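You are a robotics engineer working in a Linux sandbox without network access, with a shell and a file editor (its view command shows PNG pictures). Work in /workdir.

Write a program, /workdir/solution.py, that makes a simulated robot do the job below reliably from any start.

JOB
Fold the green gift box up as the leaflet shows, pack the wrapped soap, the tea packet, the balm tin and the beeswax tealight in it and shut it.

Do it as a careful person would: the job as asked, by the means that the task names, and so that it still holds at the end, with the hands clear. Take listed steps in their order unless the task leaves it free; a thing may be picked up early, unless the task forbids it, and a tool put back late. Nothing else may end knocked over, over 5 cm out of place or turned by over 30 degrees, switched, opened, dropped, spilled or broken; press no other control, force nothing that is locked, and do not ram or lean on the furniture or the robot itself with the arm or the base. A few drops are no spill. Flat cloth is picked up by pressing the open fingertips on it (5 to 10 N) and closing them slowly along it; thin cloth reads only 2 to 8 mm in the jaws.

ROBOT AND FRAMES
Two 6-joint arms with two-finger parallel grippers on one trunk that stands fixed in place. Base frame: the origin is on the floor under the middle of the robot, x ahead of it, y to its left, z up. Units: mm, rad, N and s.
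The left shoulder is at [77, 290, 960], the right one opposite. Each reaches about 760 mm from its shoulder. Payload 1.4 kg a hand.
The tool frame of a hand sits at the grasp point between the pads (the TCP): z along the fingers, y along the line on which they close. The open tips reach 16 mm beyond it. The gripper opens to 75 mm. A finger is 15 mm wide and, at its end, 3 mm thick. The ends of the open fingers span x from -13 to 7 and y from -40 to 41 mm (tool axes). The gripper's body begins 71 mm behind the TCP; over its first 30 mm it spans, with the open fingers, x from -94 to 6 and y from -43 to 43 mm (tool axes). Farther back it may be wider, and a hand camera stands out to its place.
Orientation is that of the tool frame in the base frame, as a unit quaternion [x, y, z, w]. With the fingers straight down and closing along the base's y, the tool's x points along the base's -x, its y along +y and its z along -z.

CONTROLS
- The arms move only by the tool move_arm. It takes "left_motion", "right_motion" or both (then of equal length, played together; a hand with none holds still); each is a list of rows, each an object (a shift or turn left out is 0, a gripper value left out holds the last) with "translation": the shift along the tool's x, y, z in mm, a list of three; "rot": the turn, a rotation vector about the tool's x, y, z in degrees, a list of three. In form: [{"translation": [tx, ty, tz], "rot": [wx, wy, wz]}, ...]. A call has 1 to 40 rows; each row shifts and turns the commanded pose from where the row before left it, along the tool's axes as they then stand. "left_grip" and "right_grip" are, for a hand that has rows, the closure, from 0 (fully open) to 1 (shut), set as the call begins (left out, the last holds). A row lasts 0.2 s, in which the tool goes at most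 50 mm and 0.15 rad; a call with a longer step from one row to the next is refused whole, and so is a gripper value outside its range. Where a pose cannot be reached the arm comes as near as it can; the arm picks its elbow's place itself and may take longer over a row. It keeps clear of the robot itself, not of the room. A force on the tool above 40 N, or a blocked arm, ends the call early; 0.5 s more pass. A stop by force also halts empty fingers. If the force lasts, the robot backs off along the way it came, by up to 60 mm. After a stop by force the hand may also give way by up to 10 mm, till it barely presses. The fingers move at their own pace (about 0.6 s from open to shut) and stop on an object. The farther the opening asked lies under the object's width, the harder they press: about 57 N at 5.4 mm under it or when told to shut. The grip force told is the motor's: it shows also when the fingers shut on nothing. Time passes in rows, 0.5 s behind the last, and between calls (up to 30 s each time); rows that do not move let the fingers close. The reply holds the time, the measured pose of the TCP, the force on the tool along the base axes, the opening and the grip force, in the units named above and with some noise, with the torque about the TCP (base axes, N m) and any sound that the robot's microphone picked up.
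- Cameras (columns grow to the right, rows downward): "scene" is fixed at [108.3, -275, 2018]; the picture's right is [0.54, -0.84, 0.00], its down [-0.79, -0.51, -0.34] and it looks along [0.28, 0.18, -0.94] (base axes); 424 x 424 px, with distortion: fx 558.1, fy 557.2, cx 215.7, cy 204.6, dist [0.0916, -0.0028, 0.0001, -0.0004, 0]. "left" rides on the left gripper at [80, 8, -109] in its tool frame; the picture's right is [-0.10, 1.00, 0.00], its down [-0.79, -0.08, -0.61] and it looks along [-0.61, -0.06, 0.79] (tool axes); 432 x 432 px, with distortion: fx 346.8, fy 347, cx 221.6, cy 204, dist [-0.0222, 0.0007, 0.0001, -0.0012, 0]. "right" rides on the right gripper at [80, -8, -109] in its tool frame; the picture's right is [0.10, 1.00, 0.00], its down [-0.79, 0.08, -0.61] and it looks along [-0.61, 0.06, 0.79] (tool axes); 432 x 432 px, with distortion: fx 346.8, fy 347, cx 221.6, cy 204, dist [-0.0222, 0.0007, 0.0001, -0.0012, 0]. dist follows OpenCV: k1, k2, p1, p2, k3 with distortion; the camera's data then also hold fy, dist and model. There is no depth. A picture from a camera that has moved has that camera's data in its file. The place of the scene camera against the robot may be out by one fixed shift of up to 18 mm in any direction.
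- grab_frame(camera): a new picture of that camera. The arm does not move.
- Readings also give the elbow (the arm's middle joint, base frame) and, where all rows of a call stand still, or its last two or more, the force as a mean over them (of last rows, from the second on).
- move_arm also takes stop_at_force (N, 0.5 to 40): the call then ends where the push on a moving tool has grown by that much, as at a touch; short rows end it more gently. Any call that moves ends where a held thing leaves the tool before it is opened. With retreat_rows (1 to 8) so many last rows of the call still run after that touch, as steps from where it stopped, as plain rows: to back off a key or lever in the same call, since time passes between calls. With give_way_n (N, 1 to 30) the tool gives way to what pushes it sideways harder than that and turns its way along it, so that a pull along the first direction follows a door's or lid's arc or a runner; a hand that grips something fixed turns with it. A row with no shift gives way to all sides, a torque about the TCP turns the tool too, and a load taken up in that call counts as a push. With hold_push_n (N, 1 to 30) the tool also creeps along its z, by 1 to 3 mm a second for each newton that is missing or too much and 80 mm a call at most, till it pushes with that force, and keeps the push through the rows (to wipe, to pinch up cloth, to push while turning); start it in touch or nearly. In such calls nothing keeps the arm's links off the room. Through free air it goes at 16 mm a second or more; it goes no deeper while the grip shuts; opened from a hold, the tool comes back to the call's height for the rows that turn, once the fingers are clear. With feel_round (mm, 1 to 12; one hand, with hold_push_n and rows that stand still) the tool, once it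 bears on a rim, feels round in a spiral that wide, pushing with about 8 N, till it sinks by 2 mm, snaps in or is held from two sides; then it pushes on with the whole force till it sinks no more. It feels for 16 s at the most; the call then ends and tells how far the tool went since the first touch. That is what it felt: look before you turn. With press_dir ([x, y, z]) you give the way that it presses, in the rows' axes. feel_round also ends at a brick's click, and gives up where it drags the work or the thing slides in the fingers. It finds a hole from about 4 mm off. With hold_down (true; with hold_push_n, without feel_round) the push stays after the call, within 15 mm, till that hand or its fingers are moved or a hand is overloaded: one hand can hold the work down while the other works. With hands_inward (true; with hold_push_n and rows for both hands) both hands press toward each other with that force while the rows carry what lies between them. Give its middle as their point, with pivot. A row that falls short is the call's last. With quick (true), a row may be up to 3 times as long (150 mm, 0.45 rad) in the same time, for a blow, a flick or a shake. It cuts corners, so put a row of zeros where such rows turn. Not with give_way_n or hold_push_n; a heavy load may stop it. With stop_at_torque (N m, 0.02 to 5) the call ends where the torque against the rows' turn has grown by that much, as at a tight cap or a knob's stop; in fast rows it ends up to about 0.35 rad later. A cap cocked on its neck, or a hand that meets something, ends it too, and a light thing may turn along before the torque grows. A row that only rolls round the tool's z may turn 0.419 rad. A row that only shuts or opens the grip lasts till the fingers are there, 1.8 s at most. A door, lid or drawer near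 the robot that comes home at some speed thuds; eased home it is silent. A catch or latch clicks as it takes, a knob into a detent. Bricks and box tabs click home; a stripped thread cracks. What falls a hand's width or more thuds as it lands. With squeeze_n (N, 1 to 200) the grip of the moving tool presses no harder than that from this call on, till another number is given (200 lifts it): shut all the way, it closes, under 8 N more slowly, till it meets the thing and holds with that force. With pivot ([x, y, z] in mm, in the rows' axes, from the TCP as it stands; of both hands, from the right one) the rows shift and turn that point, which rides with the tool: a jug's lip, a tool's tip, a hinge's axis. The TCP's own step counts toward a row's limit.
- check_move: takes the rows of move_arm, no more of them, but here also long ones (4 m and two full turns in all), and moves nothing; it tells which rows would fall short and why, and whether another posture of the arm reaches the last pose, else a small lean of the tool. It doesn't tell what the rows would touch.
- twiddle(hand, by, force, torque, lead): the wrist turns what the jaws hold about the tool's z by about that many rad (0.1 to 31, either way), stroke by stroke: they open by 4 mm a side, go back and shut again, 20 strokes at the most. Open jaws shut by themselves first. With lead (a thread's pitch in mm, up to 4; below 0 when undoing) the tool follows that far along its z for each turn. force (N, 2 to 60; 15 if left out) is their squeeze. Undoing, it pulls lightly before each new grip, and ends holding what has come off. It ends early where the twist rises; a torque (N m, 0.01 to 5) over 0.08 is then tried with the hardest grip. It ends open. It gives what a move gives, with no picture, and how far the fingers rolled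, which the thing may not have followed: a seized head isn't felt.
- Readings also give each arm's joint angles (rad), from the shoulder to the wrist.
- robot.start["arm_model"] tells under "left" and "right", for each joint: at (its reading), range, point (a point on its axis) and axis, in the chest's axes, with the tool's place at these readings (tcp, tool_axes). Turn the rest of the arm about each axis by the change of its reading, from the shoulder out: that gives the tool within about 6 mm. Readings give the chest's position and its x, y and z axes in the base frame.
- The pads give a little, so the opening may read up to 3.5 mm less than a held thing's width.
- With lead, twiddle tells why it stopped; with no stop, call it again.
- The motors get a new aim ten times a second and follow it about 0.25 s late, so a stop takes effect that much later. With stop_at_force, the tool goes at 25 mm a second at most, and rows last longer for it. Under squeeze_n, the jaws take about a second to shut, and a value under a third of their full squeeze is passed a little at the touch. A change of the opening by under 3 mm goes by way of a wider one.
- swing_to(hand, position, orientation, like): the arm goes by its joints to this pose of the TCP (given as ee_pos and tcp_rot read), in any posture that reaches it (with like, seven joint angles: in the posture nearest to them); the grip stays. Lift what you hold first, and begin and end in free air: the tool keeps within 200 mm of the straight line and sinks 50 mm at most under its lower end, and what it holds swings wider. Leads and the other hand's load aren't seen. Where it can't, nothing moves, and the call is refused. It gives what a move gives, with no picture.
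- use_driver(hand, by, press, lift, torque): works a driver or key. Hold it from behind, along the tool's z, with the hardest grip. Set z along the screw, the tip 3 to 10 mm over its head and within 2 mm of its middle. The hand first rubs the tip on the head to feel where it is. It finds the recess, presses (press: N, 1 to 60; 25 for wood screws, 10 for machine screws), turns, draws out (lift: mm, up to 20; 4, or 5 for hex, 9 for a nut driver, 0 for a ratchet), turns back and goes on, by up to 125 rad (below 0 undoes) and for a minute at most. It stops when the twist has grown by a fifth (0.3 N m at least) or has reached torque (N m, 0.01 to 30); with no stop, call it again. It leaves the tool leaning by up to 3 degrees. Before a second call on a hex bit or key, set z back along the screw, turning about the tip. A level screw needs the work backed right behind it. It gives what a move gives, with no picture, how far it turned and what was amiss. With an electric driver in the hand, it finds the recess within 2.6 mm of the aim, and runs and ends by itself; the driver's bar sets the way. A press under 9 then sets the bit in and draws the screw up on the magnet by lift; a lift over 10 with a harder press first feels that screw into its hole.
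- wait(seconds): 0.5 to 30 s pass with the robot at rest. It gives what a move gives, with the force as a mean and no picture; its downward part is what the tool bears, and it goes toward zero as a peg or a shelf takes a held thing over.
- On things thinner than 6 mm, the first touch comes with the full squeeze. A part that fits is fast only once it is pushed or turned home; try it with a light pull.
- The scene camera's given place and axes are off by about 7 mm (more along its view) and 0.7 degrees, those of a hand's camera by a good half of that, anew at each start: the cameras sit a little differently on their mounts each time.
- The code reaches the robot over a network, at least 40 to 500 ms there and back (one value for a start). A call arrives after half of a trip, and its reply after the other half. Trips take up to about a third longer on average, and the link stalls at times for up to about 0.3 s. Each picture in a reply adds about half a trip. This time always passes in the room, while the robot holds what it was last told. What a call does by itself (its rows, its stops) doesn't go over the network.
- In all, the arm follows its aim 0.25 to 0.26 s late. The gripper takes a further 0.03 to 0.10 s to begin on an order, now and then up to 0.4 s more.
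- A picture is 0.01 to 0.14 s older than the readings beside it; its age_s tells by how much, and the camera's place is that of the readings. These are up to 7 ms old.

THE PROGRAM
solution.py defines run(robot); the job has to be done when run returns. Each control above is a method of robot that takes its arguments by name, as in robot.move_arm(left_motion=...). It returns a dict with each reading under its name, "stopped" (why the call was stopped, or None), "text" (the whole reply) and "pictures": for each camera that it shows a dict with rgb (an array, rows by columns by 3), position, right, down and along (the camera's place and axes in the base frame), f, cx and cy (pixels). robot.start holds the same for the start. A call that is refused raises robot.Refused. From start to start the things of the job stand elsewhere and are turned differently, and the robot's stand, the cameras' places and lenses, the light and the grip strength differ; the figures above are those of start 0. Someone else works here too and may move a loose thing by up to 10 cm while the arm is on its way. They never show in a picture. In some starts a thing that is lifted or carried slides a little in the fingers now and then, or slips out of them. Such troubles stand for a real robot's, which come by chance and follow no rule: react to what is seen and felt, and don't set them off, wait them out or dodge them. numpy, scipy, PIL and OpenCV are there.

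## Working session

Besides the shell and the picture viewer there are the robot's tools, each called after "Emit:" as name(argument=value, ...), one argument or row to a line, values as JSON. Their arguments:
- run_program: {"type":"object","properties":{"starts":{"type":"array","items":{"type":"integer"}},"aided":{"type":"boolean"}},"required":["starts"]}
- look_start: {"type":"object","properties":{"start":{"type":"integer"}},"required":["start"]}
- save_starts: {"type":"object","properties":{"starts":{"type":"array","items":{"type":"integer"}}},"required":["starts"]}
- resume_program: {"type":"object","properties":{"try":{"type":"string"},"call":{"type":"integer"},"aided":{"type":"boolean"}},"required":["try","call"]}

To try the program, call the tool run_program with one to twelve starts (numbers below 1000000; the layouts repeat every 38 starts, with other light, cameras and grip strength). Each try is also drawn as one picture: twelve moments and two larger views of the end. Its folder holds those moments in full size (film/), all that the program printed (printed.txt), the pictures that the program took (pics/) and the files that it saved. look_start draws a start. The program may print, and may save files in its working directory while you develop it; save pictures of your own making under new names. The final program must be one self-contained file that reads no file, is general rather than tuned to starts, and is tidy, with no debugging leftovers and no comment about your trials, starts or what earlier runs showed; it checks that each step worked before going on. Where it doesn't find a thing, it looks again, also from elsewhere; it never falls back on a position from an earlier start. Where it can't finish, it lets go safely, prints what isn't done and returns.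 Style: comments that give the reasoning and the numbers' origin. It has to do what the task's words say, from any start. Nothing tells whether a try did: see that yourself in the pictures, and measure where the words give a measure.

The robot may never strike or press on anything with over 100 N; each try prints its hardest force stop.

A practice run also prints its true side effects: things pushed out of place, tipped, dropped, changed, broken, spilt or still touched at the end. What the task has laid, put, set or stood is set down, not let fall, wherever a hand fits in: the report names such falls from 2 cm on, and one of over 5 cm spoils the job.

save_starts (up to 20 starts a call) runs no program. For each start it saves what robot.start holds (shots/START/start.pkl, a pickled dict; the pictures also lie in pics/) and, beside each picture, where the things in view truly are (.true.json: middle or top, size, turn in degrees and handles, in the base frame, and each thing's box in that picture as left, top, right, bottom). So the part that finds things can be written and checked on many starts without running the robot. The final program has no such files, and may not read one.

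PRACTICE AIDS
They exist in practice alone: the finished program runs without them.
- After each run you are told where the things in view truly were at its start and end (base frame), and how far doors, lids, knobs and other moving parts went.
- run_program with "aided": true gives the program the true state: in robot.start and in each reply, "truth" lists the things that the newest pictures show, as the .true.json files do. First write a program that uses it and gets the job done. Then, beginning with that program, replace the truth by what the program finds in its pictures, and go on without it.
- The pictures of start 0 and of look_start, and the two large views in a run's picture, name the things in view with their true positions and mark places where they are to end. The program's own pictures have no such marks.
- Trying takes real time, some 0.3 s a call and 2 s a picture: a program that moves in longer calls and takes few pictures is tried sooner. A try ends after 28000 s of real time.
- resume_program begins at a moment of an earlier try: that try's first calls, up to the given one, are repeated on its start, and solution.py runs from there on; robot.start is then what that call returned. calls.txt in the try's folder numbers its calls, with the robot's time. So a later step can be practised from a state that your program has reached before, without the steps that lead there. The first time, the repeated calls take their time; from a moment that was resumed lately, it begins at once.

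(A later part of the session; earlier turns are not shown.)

```bash
cd /workdir; cp -r src keep/src_064; for s in 54 55 56 57 58 60 64; do echo "== $s"; python3 /tmp/steps.py 064 $s | tr '\n' ' ' | sed 's/\[\.\([0-9]*\) [-0-9]* [-0-9]* [-0-9]* /[\1 /g; s/[0-9]*\/[0-9]*s //g' | cut -c1-1500; echo; done
```

```text
== 54
 Lv side+ -33R ->407 -150 -30 2 carry tealight carry balm shift [87 ] shift [87 ]  Lv side+ 2R [91 side+ 22]  Ov side+ 7R [93 side+ 89 fe+ -34 be+ -36]  Lv side- 4R [88 side- 24]  Ov side- 5L [89 side- 87 fe- -26 be- -23]  front ear+ 3R [84 side+ 88 fe+ 85]  front ear- -6R [90 side- 85 fe- 88]  back ear+ -28R ->407 -200 15 1 shift [90 ]  back ear+ 1R [84 side+ 90 be+ 88]  back ear- 6R [91 side- 87 be- 92]  Ov top 10R [92 front 1 top 88]  Ov front -7R [87 front 51 top 86 inner -6]  RollIn front 6R [87 ]  Lv wing+ 0L [82 wing+ 28]  Ov wing+ 9L [90 wing+ 94]  Lv wing- -40R ->407 -150 -15 6 shift [88 ]  Lv wing- 5R [88 wing- 25]  Ov wing- 4L [82 wing- 90]  Lv flap 3L [85 flap 26]  Ov flap 9L [85 flap 64]  StandBack back -40L ->407 -250 0 -7 shift [83 ]  StandBack back -8L [83 back 43 lid 3] ->347 -100 0 12 shift [80 ]  551 pack tea packet 15 carry tea  575 pack soap 12 carry soap  598 pack balm tin 7 carry balm  626 pack tealight 8 carry tealight  Shut lid 12L [94 back 86 lid 93 flap 86 wing- 94] 

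== 55
 Lv side+ -20R ->407 -150 -30 2 shift [84 ] shift [89 ]  Lv side+ 2R [88 side+ 22]  Ov side+ 3R [87 side+ 89 fe+ -35 be+ -35]  Lv side- 5R [90 side- 23]  Ov side- -2L [92 side- 90 fe- -39 be- -39]  front ear+ 3R [90 side+ 87 fe+ 86]  front ear- -14R ->377 -150 0 3 shift [92 ]  front ear- 3R [94 side- 89 fe- 88]  back ear+ -5R [87 side+ 89 be+ 92]  back ear- 1R [87 side- 89 be- 92]  Ov top 10R [87 front 1 top 84]  Ov front 0R [88 front 45 top 86]  RollIn front 6R [86 wing- -1]  Lv wing+ 2L [86 wing+ 28]  Ov wing+ 5L [86 wing+ 94]  Lv wing- -40R ->377 -200 -30 5 shift [87 ]  Lv wing- 5R [90 wing- 27]  Ov wing- 7L STOP [76 wing- 50]  Ov wing- 6L [87 wing- 96]  Lv flap -8L [88 flap 16]  Ov flap 9L [88 flap 70]  StandBack back -40R ->407 -200 -15 -13 shift [82 ]  StandBack back -13L [67 back 30 lid 23]  StandBack back -14L [72 back 46 lid 13] ->347 -100 -15 12 shift [81 ]  542 pack tea packet 11 carry tea  564 pack soap 11 carry soap  581 pack balm tin 8 carry balm  605 pack tealight 6 carry tealight  Shut lid 12L [95 back 87 lid 93 flap 86] 

== 56
 Lv side+ -9R [89 side+ 17]  Ov side+ -12R ->340 -50 390 6 carry soap carry soap carry tea shift [86 ] shift [74 ]  Ov side+ 6L [89 side+ 91 fe+ -38 be+ -38]  Lv side- -6L cut [73 side- 20]  Ov side- -13R ->400 -150 375 -2 carry tealight shift [81 ]  Ov side- -5R [94 side- 90 fe- -38 be- -39]  front ear+ 1R [88 side+ 90 fe+ 88]  front ear- 5R [93 side- 88 fe- 88]  back ear+ -2R [96 side+ 91 be+ 92]  back ear- 7R [94 side- 87 be- 94]  Ov top 12R [90 front 1 top 90 inner -3]  Ov front -6R [83 front 51 top 91]  RollIn front 6R [87 ]  Lv wing+ 2L [82 wing+ 25]  Ov wing+ 3L [74 wing+ 95]  Lv wing- 5L [82 wing- 29]  Ov wing- -7R [83 wing- 93]  Lv flap -0R [85 flap 23]  Ov flap 13L [84 flap 69]  StandBack back -16L [68 back 43 lid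 7 wing- 119] ->400 -100 390 9 shift [80 ]  573 pack tea packet -2 carry tea  597 pack soap 14 carry soap  623 pack balm tin 8 carry balm  648 pack tealight 7 carry tealight  Shut lid 9L [90 back 87 lid 93 flap 86 wing+ 98] 

== 57
 Lv side+ -25R ->370 -200 -15 2 shift [78 ] shift [78 ]  Lv side+ -6R [90 side+ 20]  Ov side+ 2R [92 side+ 88 fe+ -25 be+ -29]  Lv side- -3R STOP STOP cut cut cut [88 side- 13]  Ov side- -40R ->430 -200 0 -1 shift [85 ]  Ov side- -2L [95 side- 92 fe- -41 be- -40]  front ear+ 5R [87 side+ 89 fe+ 88]  front ear- 4R [93 side- 87 fe- 87]  back ear+ -40R ->370 50 0 4 carry soap carry tea carry tealight shift [91 ]  back ear+ 2L [86 side+ 86 be+ 91]  back ear- -6L [93 side- 87 be- 93]  Ov top 10R [83 front 0 top 89]  Ov front 6R [82 front 52 top 83]  RollIn front 6R [84 ]  Lv wing+ -11L ->430 -200 30 5 shift [91 ]  Lv wing+ 5L [86 wing+ 19]  Ov wing+ 2L [86 wing+ 95]  Lv wing- 3L [88 wing- 24]  Ov wing- -5R [90 wing- 92]  Lv flap -5R [70 flap 20]  Ov flap 12L [64 flap 45]  Ov flap 11L [71 flap 46]  StandBack back -33L ->370 -250 0 -7 shift [78 ]  StandBack back -7L [76 back 43 lid 7 flap 59] ->400 -50 0 12 shift [81 ]  617 pack tea packet 1 carry tea  638 pack soap -5 carry soap  661 pack balm tin 8 carry balm  683 pack tealight 12 carry tealight  Shut lid 12L STOP [83 back 87 lid 92 flap 86] 

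== 58
 Lv side+ -15R ->407 -250 330 5 shift [81 ]  Lv side+ 3R [90 side+ 19]  Ov side+ -6R [93 side+ 90 fe+ -37 be+ -37]  Lv side- -40R ->497 -250 345 -6 shift [89 ]  Lv side- -3R [86 side- 22]  Ov side- -4L [96 side- 90 fe- -38 be- -39]  front ear+ -1R cut [89 side+ 86 fe+ 86]  front ear- -2R [87 side- 88 fe- 87]  back ear+ -40R ->467 50 375 4 carry soap carry tealight carry balm carry balm  back ear+ -40R ->437 50 375 4  back ear+ -40R ->437 50 360 3  back ear+ -40R [89 ]  back ear+ -40R ->407 50 360 3  back ear+ -40R ->407 -200 360 -6 shift [92 ]  back ear+ -9R [91 side+ 88 be+ 93]  back ear- 7R [92 side- 89 be- 93]  Ov top 10R [87 front 1 top 87]  Ov front -6R [87 front 50 top 90 inner -5]  RollIn front 6R STOP [85 ]  Lv wing+ -13L ->497 -200 390 1 shift [79 ]  Lv wing+ 1L [87 wing+ -0]  Lv wing+ 1L [86 wing+ 23]  Ov wing+ 1L [89 wing+ 96]  Lv wing- -40R ->437 -200 330 -0 shift [84 ]  Lv wing- -0R [90 wing- 18]  Ov wing- 2L [81 wing- 95]  Lv flap -6L [86 flap 13]  Ov flap 9L [83 flap 64]  StandBack back -15L ->527 -250 360 -10 shift [84 ]  StandBack back -10L [73 back 43 lid 10] ->407 -50 390 9 shift [79 ]  640 pack tea packet 10 carry tea  663 pack soap 7 carry soap  687 pack balm tin 6 carry balm  713 pack tealight 3 carry tealight  Shut lid 9L [89 back 87 lid 90 flap 86] 

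== 60
 Lv side+ -9R [67 side+ 14]  Ov side+ -40R ->459 50 150 12 carry soap carry tea carry tealight carry balm shift [74 ]  Ov side+ 12L [86 side+ 83 fe+ -33 be+ -33]  Ov side+ 11L [86 side+ 93 fe+ -40 be+ -41]  Lv side- -12R ->369 0 150 4 shift [86 ]  Lv side- 4R [86 side- 19]  Ov side- -2R [93 side- 90 fe- -37 be- -36]  front ear+ 2L [94 side+ 88 fe+ 89]  front ear- -22L ->369 -50 180 4 shift [91 ]  front ear- 2L [89 side- 85 fe- 86]  back ear+ -6R [89 side+ 87 be+ 92]  back ear- 3R [81 side- 88 be- 92]  Ov top 10L [84 front 0 top 1]  Ov top 7L [86 front 0 top 89]  Ov front 6L [76 front 49 top 89 inner -2]  RollIn front 6L [77 front 89 top 91 inner 99]  RollIn front 2L [87 ]  Lv wing+ -40R ->549 100 150 5 shift [78 ]  Lv wing+ 5R [86 wing+ 16]  Ov wing+ 12L [86 wing+ 93]  Lv wing- -4R [89 wing- 18]  Ov wing- -3R [90 wing- 94]  Lv flap 1L [84 flap 19]  Ov flap 13R [87 flap 63]  StandBack back -23R ->489 100 165 -9 shift [85 ]  StandBack back -10R [84 back 42 lid 8] ->490 6 102 4 166 149293  665 pack tea packet 13 carry tea  690 pack soap 12 carry soap  714 pack balm tin 2 carry balm  739 pack tealight 9 carry tealight  744 pack tealight -1 carry tealight  Shut lid 4R [89 back 86 lid 87 flap 91] [79 back 87 lid 88 flap 72] 

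== 64
 Lv side+ -3R [91 side+ 14]  Ov side+ -10R ->340 -150 330 -6 carry soap shift [75 ]  Ov side+ -3R [87 side+ 91 fe+ -40 be+ -42]  Lv side- -4R cut cut cut cut cut [81 side- -1]  Lv side- -7R [77 side- 15]  Ov side- -40R ->400 -200 360 -9 shift [86 ]  Ov side- -11R ->400 -150 375 -2 carry tea carry balm STOP shift [88 ]  Ov side- -3R [94 side- 86 fe- -25 be- -29]  front ear+ -40R ->370 -50 360 3 carry tealight shift [93 ]  front ear+ 3R [87 side+ 91 fe+ 88]  front ear- 2R [95 side- 86 fe- 89]  back ear+ 5L [85 side+ 84 be+ 91]  back ear- -6L [94 side- 86 be- 94]  Ov top 10R [83 front 1 top 93 inner -5]  Ov front 3R [83 front 52 top 84]  RollIn front 6R [79 ]  Lv wing+ -2L [86 wing+ 23]  Ov wing+ 9L [80 wing+ 97]  Lv wing- -3R [87 wing- 20]  Ov wing- -40R ->340 -150 345 5 shift [83 ]  Ov wing- 5L [89 wing- 93]  Lv flap 5L [89 flap 23]  Ov flap 12L [86 flap 70]  StandBack back -17L carry tea carry tea  StandBack back -17L [77 back 44 lid 14] ->370 -100 360 12 shift [80 ]  637 pack tea packet 14 carry tea  661 pack soap 1 carry soap  686 pack balm tin 7 carry balm  709 pack tealight 7 carry tealight  Shut lid 12L [78 back 87 lid 92 flap 86] 
```

View /workdir/runs/064_start60/film.png

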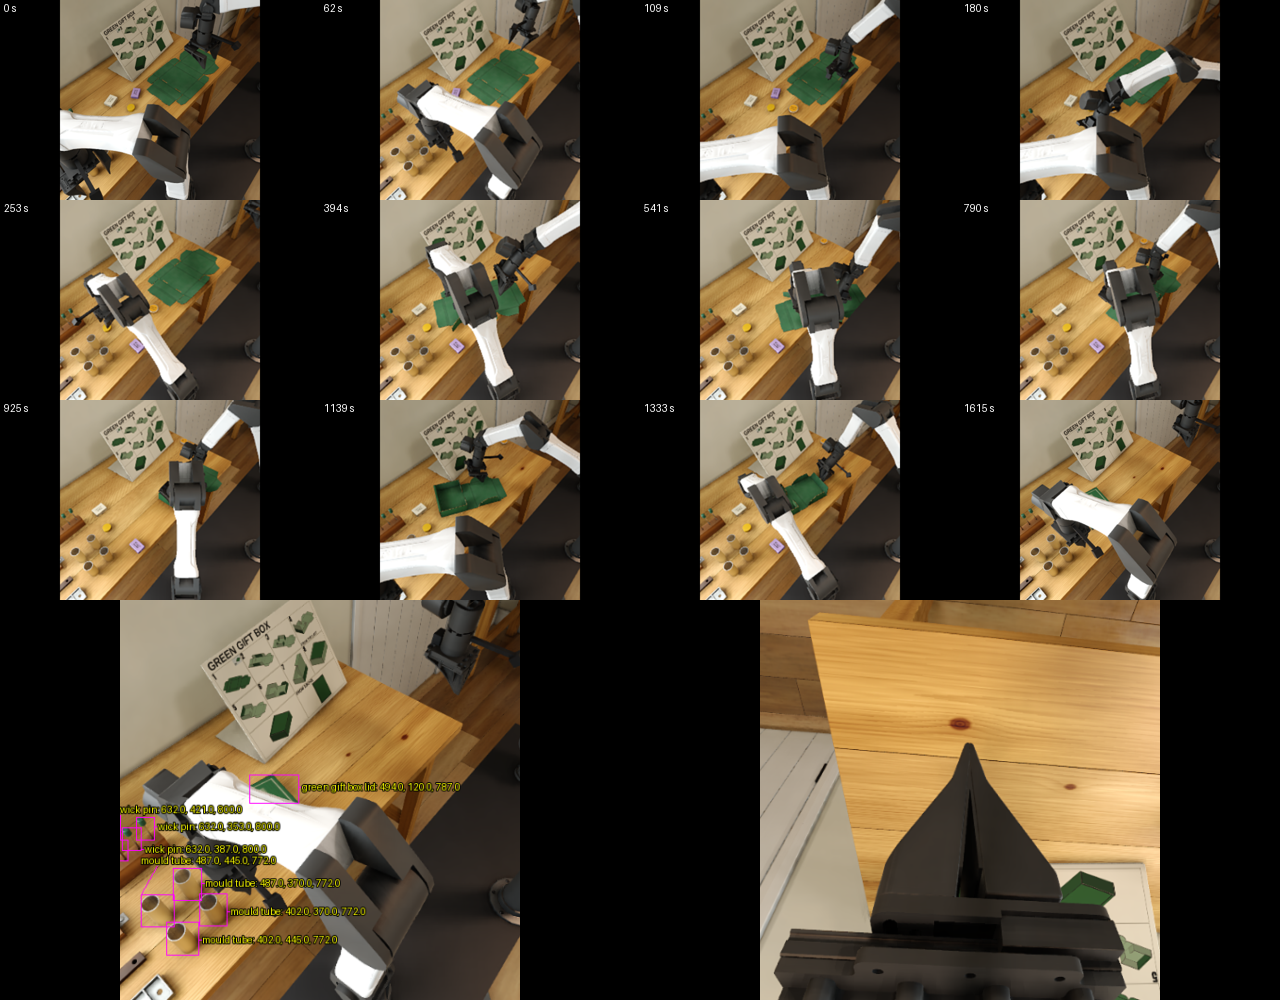

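```bash
cd /workdir; for s in 54 58 60 57 59; do echo "== $s"; grep "plan Shut" -A20 runs/064_start$s/lines.txt | grep -v "state\|confirm" | cut -c1-130 | sed 's/upper//; s/back/b/; s/lid/l/; s/flap/f/' | head -14; done
```

```text
== 54
651 plan Shut l 12 ('left', (1, -15), (1, 0))
657    [ 51.  121.2] tuck [-69.9  44.7] | b 90 l 16 f 65
658    [19.7 98.6] tuck [-69.4  44.8] | b 90 l 47 f 65
659    [20.4 94.8] tuck [-112.2   70.3] | b 90 l 48 f 65
660    [16.5 70.2] tuck [-109.6   79.4] | b 90 l 71 f 65
664    [ 9.4 78.3] tuck [-82.3  71.1] | b 90 l 62 f 77
665    [ 3.3 87.1] tuck [-58.3  63.5] | b 84 l 67 f 106
666    [ 3.6 87. ] tuck [-57.3  60.9] | b 84 l 69 f 105
668    [ 2.5 74.6] tuck [-54.1  39.7] | b 86 l 77 f 103
669    [ 3.1 71.9] tuck [-54.3  40.2] | b 86 l 78 f 103
670    [ 0.8 49.5] tuck [-95.8  86.2] | b 88 l 95 f 84
675 box 0.94 [ 344. -109.] 0 b 86 l 93 f 86 wing- 94 | off [ 1. -3.] -1 wing-=89
675 say The box is folded, packed and shut.
676 end front 89 top 89 inner 90 b 88 l 94 f 86 side+ 90 side- 90 front ear+ 90 front ear- 90 back ear+ 90 back ear- 89 wi
== 58
739 plan Shut l 9 ('left', (1, 15), (1, -15))
744    [ 52.1 125.1] tuck [-68.2  38.2] | b 90 l 17 f 66
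745    [ 22.6 101. ] tuck [-66.2  38.4] | b 90 l 47 f 66
746    [25.  96.1] tuck [-109.8   63.8] | b 90 l 48 f 66
747    [14.3 74.8] tuck [-108.8   73.2] | b 90 l 66 f 66
751    [10.5 80.1] tuck [-82.3  71.8] | b 90 l 60 f 83
752    [ 0.4 89.4] tuck [-62.1  68.8] | b 87 l 61 f 109
753    [-1.  91.2] tuck [-58.   67.4] | b 83 l 65 f 109
757    [ 5.3 74.7] tuck [-52.   39.9] | b 86 l 76 f 105
758    [ 4.5 73.1] tuck [-52.3  39.3] | b 86 l 77 f 105
759    [-3.5 55.6] tuck [-98.5  79.4] | b 87 l 89 f 89
764 box 0.89 [413. -64.] 388 b 87 l 90 f 86 | off [ 9. -2.] -0 top=93 inner=88
764 say The box is folded, packed and shut.
765 end front 90 top 93 inner 88 b 87 l 89 f 89 side+ 90 side- 90 front ear+ 90 front ear- 90 back ear+ 89 back ear- 89 wi
== 60
771 plan Shut l 4 ('right', (-1, 15), (-1, 15))
779    [ 51.3 124.8] tuck [-70.   39.5] | b 90 l 17 f 66
780    [ 22.4 100.5] tuck [-69.9  39.3] | b 90 l 46 f 66
781    [25.9 94.3] tuck [-115.2   64.1] | b 90 l 48 f 66
782    [18.7 69.3] tuck [-109.9   72. ] | b 90 l 72 f 65
786    [ 7.3 82.3] tuck [-84.7  79.1] | b 90 l 58 f 80
787    [-2.9 92.4] tuck [-63.   73.9] | b 89 l 57 f 109
788    [-2.2 92.4] tuck [-60.3  72.4] | b 87 l 60 f 109
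792    [ 8.9 73.5] tuck [-48.8  39.3] | b 86 l 76 f 104
793    [ 9.2 70.1] tuck [-49.5  40.4] | b 86 l 77 f 104
794    [-6.9 54.6] tuck [-80.6  58.4] | b 87 l 90 f 95
799 box 0.89 [488. 132.] 170 b 86 l 87 f 91 | off [-7.  4.] 1 top=95 inner=84
802 box 0.79 [489. 132.] 170 b 87 l 88 f 72 | off [-6.  4.] 1 top=95 inner=84 flap=91
802 say The box is folded, packed and shut.
== 57
707 plan Shut l 12 ('left', (1, -15), (1, 0))
713    [ 50.6 127.7] tuck [-71.1  45.1] | b 90 l 16 f 60
714    [ 22.6 101.3] tuck [-70.7  45.2] | b 90 l 46 f 60
715    [24.7 96.9] tuck [-111.    68.3] | b 90 l 48 f 60
716    [15.4 77.3] tuck [-107.7   80.4] | b 90 l 66 f 60
720    [ 8.7 84.3] tuck [-83.4  76.1] | b 90 l 59 f 81
721    [-0.5 91.7] tuck [-62.9  69.3] | b 85 l 63 f 108
722    [ 0.1 91.4] tuck [-60.8  67.9] | b 83 l 66 f 108
726    [-0.5 76.6] tuck [-59.1  41.2] | b 85 l 76 f 103
727    [ 1.4 75.1] tuck [-60.3  39.8] | b 85 l 76 f 103
728 stopped stopped in row 5 (left hand): the force on the tool passed its limit at 40 N (the readings are from after the stop); t
728 say Trouble: stopped in row 5 (left hand): the force on the tool passed its limit at 40 N (the readings are from after the sto
736 box 0.83 [402. -80.] -0 b 87 l 92 f 86 | off [20.  2.] 1 lid=95 back ear-=90
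736 say The box is folded, packed and shut.
== 59
702 plan Shut l 11 ('left', (1, -15), (1, 0))
709    [ 45.7 124.4] tuck [-70.5  45.4] | b 82 l 30 f 72
710    [17.9 99.2] tuck [-69.1  46.4] | b 90 l 48 f 72
711    [18.1 96.3] tuck [-113.9   69.6] | b 90 l 48 f 72
712    [ 7.3 76.6] tuck [-113.4   77.6] | b 90 l 66 f 72
716    [ 9.8 78.9] tuck [-76.3  66.5] | b 90 l 63 f 81
717    [11.2 81. ] tuck [-58.9  60.8] | b 89 l 64 f 104
718    [ 8.8 83.9] tuck [-51.9  57.9] | b 84 l 70 f 104
722    [ 5.  73.3] tuck [-51.8  39.6] | b 86 l 77 f 103
723    [ 4.7 70.2] tuck [-54.   41.3] | b 86 l 77 f 103
724    [ 0.6 47.7] tuck [-98.7  86.4] | b 88 l 95 f 84
729 box 0.89 [ 343. -157.] -16 b 87 l 92 f 86 | off [-11.   2.] 1 wing+=92
729 say The box is folded, packed and shut.
730 end front 89 top 86 inner 93 b 87 l 93 f 87 side+ 90 side- 90 front ear+ 90 front ear- 90 back ear+ 90 back ear- 89 wi
```

```bash
cd /workdir; python3 /tmp/steps.py 064 62 | tr '\n' ' ' | sed 's/[0-9]*\/[0-9]*s //g' | cut -c1-3000; echo; grep "plan Shut" -A16 runs/064_start62/lines.txt | grep -v "state\|confirm" | cut -c1-150 | sed 's/upper//; s/back/b/; s/lid/l/; s/flap/f/' | head -50
```

```text
 Lv side+ -30R ->403 -200 -30 3 carry soap carry tealight shift [.85 387 -189 -33 ]  Lv side+ 2R [.94 390 -189 -33 side+ 14]  Ov side+ 4R [.97 388 -187 -33 side+ 85 fe+ -19 be+ -20]  Lv side- -40R ->463 -250 -30 2 shift [.93 473 -258 -33 ]  Lv side- 3R [.90 473 -258 -33 side- 25]  Ov side- -4L [.93 473 -259 -33 side- 89 fe- -27 be- -22]  front ear+ -1R [.82 474 -260 -33 side+ 86 fe+ 82]  front ear- -4R [.87 471 -262 -33 side- 87 fe- 87]  back ear+ -40R ->433 -200 15 2 shift [.96 451 -213 -1 ] shift [.92 433 -192 16 ]  back ear+ 2R [.94 436 -191 17 side+ 86 be+ 94]  back ear- 6R [.92 428 -193 15 side- 89 be- 93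]  Ov top 9R [.88 428 -192 15 front 1 top 92]  Ov front -6R [.85 426 -188 15 front 52 top 81]  RollIn front 6R [.87 426 -186 15 ]  Lv wing+ -2L [.81 424 -191 17 wing+ 27]  Ov wing+ -40R ->553 -150 30 1 shift [.82 553 -149 30 ]  Ov wing+ 1L [.85 553 -149 30 wing+ 96]  Lv wing- 3L [.87 552 -149 30 wing- 28]  Ov wing- 7R [.87 553 -150 30 wing- 94]  Lv flap 2R [.87 556 -155 30 flap 18]  Ov flap 13L [.85 556 -155 30 flap 40]  Ov flap 12L [.84 556 -154 30 flap 41]  Ov flap 12L [.85 556 -154 30 flap 41]  Ov flap 12L [.86 556 -155 30 flap 42]  Ov flap 12L [.86 556 -155 30 flap 42]  StandBack back -17L ->463 -250 0 -8 shift [.88 464 -251 -1 ]  StandBack back -11L carry tealight  StandBack back -8L [.82 464 -251 -1 back 45 lid 5 flap 56] ->403 -150 -15 12 shift [.81 401 -148 -15 ]  662 pack tea packet -14 carry tea  686 pack tea packet 6 carry tea  712 pack soap 4 carry soap  734 pack balm tin 2 carry balm  761 pack tealight 1 carry tealight  Shut lid 12L [.73 405 -140 -13 back 64 lid 45 flap 51]  Shut lid 9L [.27 425 -175 -7 back 90 lid 89 flap 86] [.66 417 -229 -6 back 53 lid 46 flap 129] [.68 417 -227 -6 back 53 lid 47 flap 120]  Shut lid -3L [.14 441 -324 -56 back 92 lid 0 flap 125] [.66 439 -339 12 back 50 lid 48 flap 116 wing+ 89]  Shut lid -40R ->433 -200 15 8 shift [.69 437 -201 14 ]  Shut lid 6L [.68 497 -299 32 back 45 lid 46 flap 125] [.68 496 -298 32 back 45 lid 47 flap 126 wing+ 86]  Shut lid -40R ->403 -200 15 7 shift [.75 402 -198 15 ]  Shut lid 7L [.36 447 -262 32 back 73 lid 42 flap 101] [.35 484 -318 32 back 27 lid 63 flap 134] [.63 478 -307 32 back 45 lid 46 flap -19]  Shut lid -40R ->433 -150 30 8 shift [.68 435 -149 29 ]  Shut lid 8L [.11 493 -187 -19 back 67 lid 31 flap -2] [.67 493 -228 28 back 49 lid 50 flap 126] 

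787 plan Shut l 12 ('left', (1, -15), (1, 0))
795    [ 50.3 126.1] tuck [-70.8  45.1] | b 90 l 15 f 58
796    [ 20.6 103.4] tuck [-70.2  45.6] | b 90 l 44 f 58
797    [23.5 98.7] tuck [-113.4   69.9] | b 90 l 46 f 58
798    [13.  77.5] tuck [-111.    79.7] | b 90 l 66 f 58
802    [10.1 75.2] tuck [-76.2  78. ] | b 90 l 69 f 64
803    [ 3.9 77.2] tuck [-65.4  71.1] | b 90 l 74 f 80
804    [ 5.4 76.8] tuck [-61.5  70.8] | b 86 l 78 f 76
808    [ 7.4 75.9] tuck [-60.3  38.7] | b 90 l 72 f 84
809    [ 8.3 73.4] tuck [-62.3  38.8] | b 90 l 72 f 82
810    [ 7.1 56.6] tuck [-92.9  83.5] | b 90 l 86 f 25
815 box 0.73 [ 405. -140.] -13 b 64 l 45 f 51 | off [ 7. -4.] 0 back=67 lid=55 flap=26
815 plan Shut l 9 ('left', (1, -30), (1, 0))
821    [ 49.4 130.6] tuck [-70.6  43.7] | b 62 l 57 f 29
822    [ 33.7 124.4] tuck [-75.1  41.2] | b 64 l 61 f 29
823    [ 24.8 114.1] tuck [-113.5   69.4] | b 66 l 60 f 29
824    [  8.2 106.5] tuck [-109.6   79.3] | b 66 l 60 f 29
828    [10.5 97.8] tuck [-88.5  96.5] | b 66 l 60 f -6
829    [ 5.6 99.2] tuck [-50.4  86.7] | b 66 l 60 f -67
830    [ 4.6 98.9] tuck [-45.2  82.9] | b 65 l 60 f -77
832    [ 2.7 97.1] tuck [-32.6  68.2] | b 64 l 62 f -106
833    [39.1 20.1] tuck [-39.2  69.9] | b 64 l 62 f -105
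834    [38.2  7.2] tuck [-84.2  88.6] | b 58 l 51 f -105
840 box 0.27 [ 425. -175.] -7 b 90 l 89 f 86 | off [14. 49.] -1 back=51 lid=48 flap=-49 back ear+=112
843 box 0.66 [ 417. -229.] -6 b 53 l 46 f 129 | off [ 6. -5.] -0 flap=-49 back ear+=112 wing-=96
846 box 0.68 [ 417. -227.] -6 b 53 l 47 f 120 | off [ 6. -3.] -0 flap=-49 back ear+=112
846 plan Shut l -3 ('left', (1, -30), (1, 0))
854    [ 48.8 126.8] tuck [-70.4  43.8] | b 64 l 56 f -49
855    [ 32.7 121.2] tuck [-75.7  43.5] | b 65 l 60 f -49
856    [ 25.2 116.7] tuck [-113.7   68.2] | b 66 l 60 f -49
857    [ 8.1 97.7] tuck [-111.1   76.4] | b 67 l 59 f -49
861    [11.7 64.9] tuck [-36.7  55.8] | b 24 l 75 f -56
862    [ 8.3 50.5] tuck [-44.5  48.6] | b 37 l 49 f -56
863    [ 9.2 49.1] tuck [-54.   49.3] | b 37 l 49 f -56
867    [-13.2  76.9] tuck [-30.1  40.9] | b 44 l 52 f -49
868    [14.3 32.3] tuck [-40.4  56.9] | b 44 l 50 f -49
869    [16.2 31.2] tuck [-99.6  91.5] | b 44 l 50 f -49
874 box 0.14 [ 441. -324.] -56 b 92 l 0 f 125 | off [9. 9.] -68 back=49 lid=50 flap=-49 wing+=91
877 box 0.66 [ 439. -339.] 12 b 50 l 48 f 116 wing+ 89 | off [ 7. -6.] -0 flap=-49
877 plan Shut l -40 (None, None, None)
877 best place [ 433. -200.] 15 8 value 5 of 240 144
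877 shift ((15.0), 'right', (0, 1, 0), None) to [ 433. -200.  730.] 14.999999999999996
888 box 0.69 [ 437. -201.] 14  | off [ 7. -5.] -1 inner=88 f=-49 wing-=96
888 plan Shut l 6 ('left', (-1, -30), (1, 0))
895    [ 47.2 126.6] tuck [-68.3  45.2] | b 64 l 58 f -55
896    [ 31.8 123.3] tuck [-74.8  45.4] | b 66 l 60 f -55
897    [ 28.  122.4] tuck [-114.5   66. ] | b 67 l 59 f -55
898    [  6.7 101.9] tuck [-109.6   74.8] | b 67 l 59 f -55
902    [12.5 95.6] tuck [-62.2  58.3] | b 58 l 63 f -55
903    [13.1 95.6] tuck [-58.5  58.1] | b 57 l 64 f -55
```

```bash
cd /workdir; ls; wc -l src/*.py; ls runs | tail -15
```

```text
__pycache__
dev
keep
mk.sh
mk2.sh
mont.py
pics
res.py
res2.py
runs
shots
solution.py
src
start0
txt.py
    92 src/a_head.py
   286 src/b_arm.py
   170 src/c_box.py
   344 src/d_see.py
   295 src/e_room.py
   289 src/f_rig.py
   207 src/g_look.py
   181 src/h_plan.py
   540 src/i_fold.py
   211 src/j_shift.py
   195 src/k_carry.py
   164 src/l_job.py
     2 src/z_a.py
   168 src/z_debug.py
  3144 total
063_start6
063_start7
063_start9
064_start54
064_start55
064_start56
064_start57
064_start58
064_start59
064_start60
064_start61
064_start62
064_start63
064_start64
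064_start65
```

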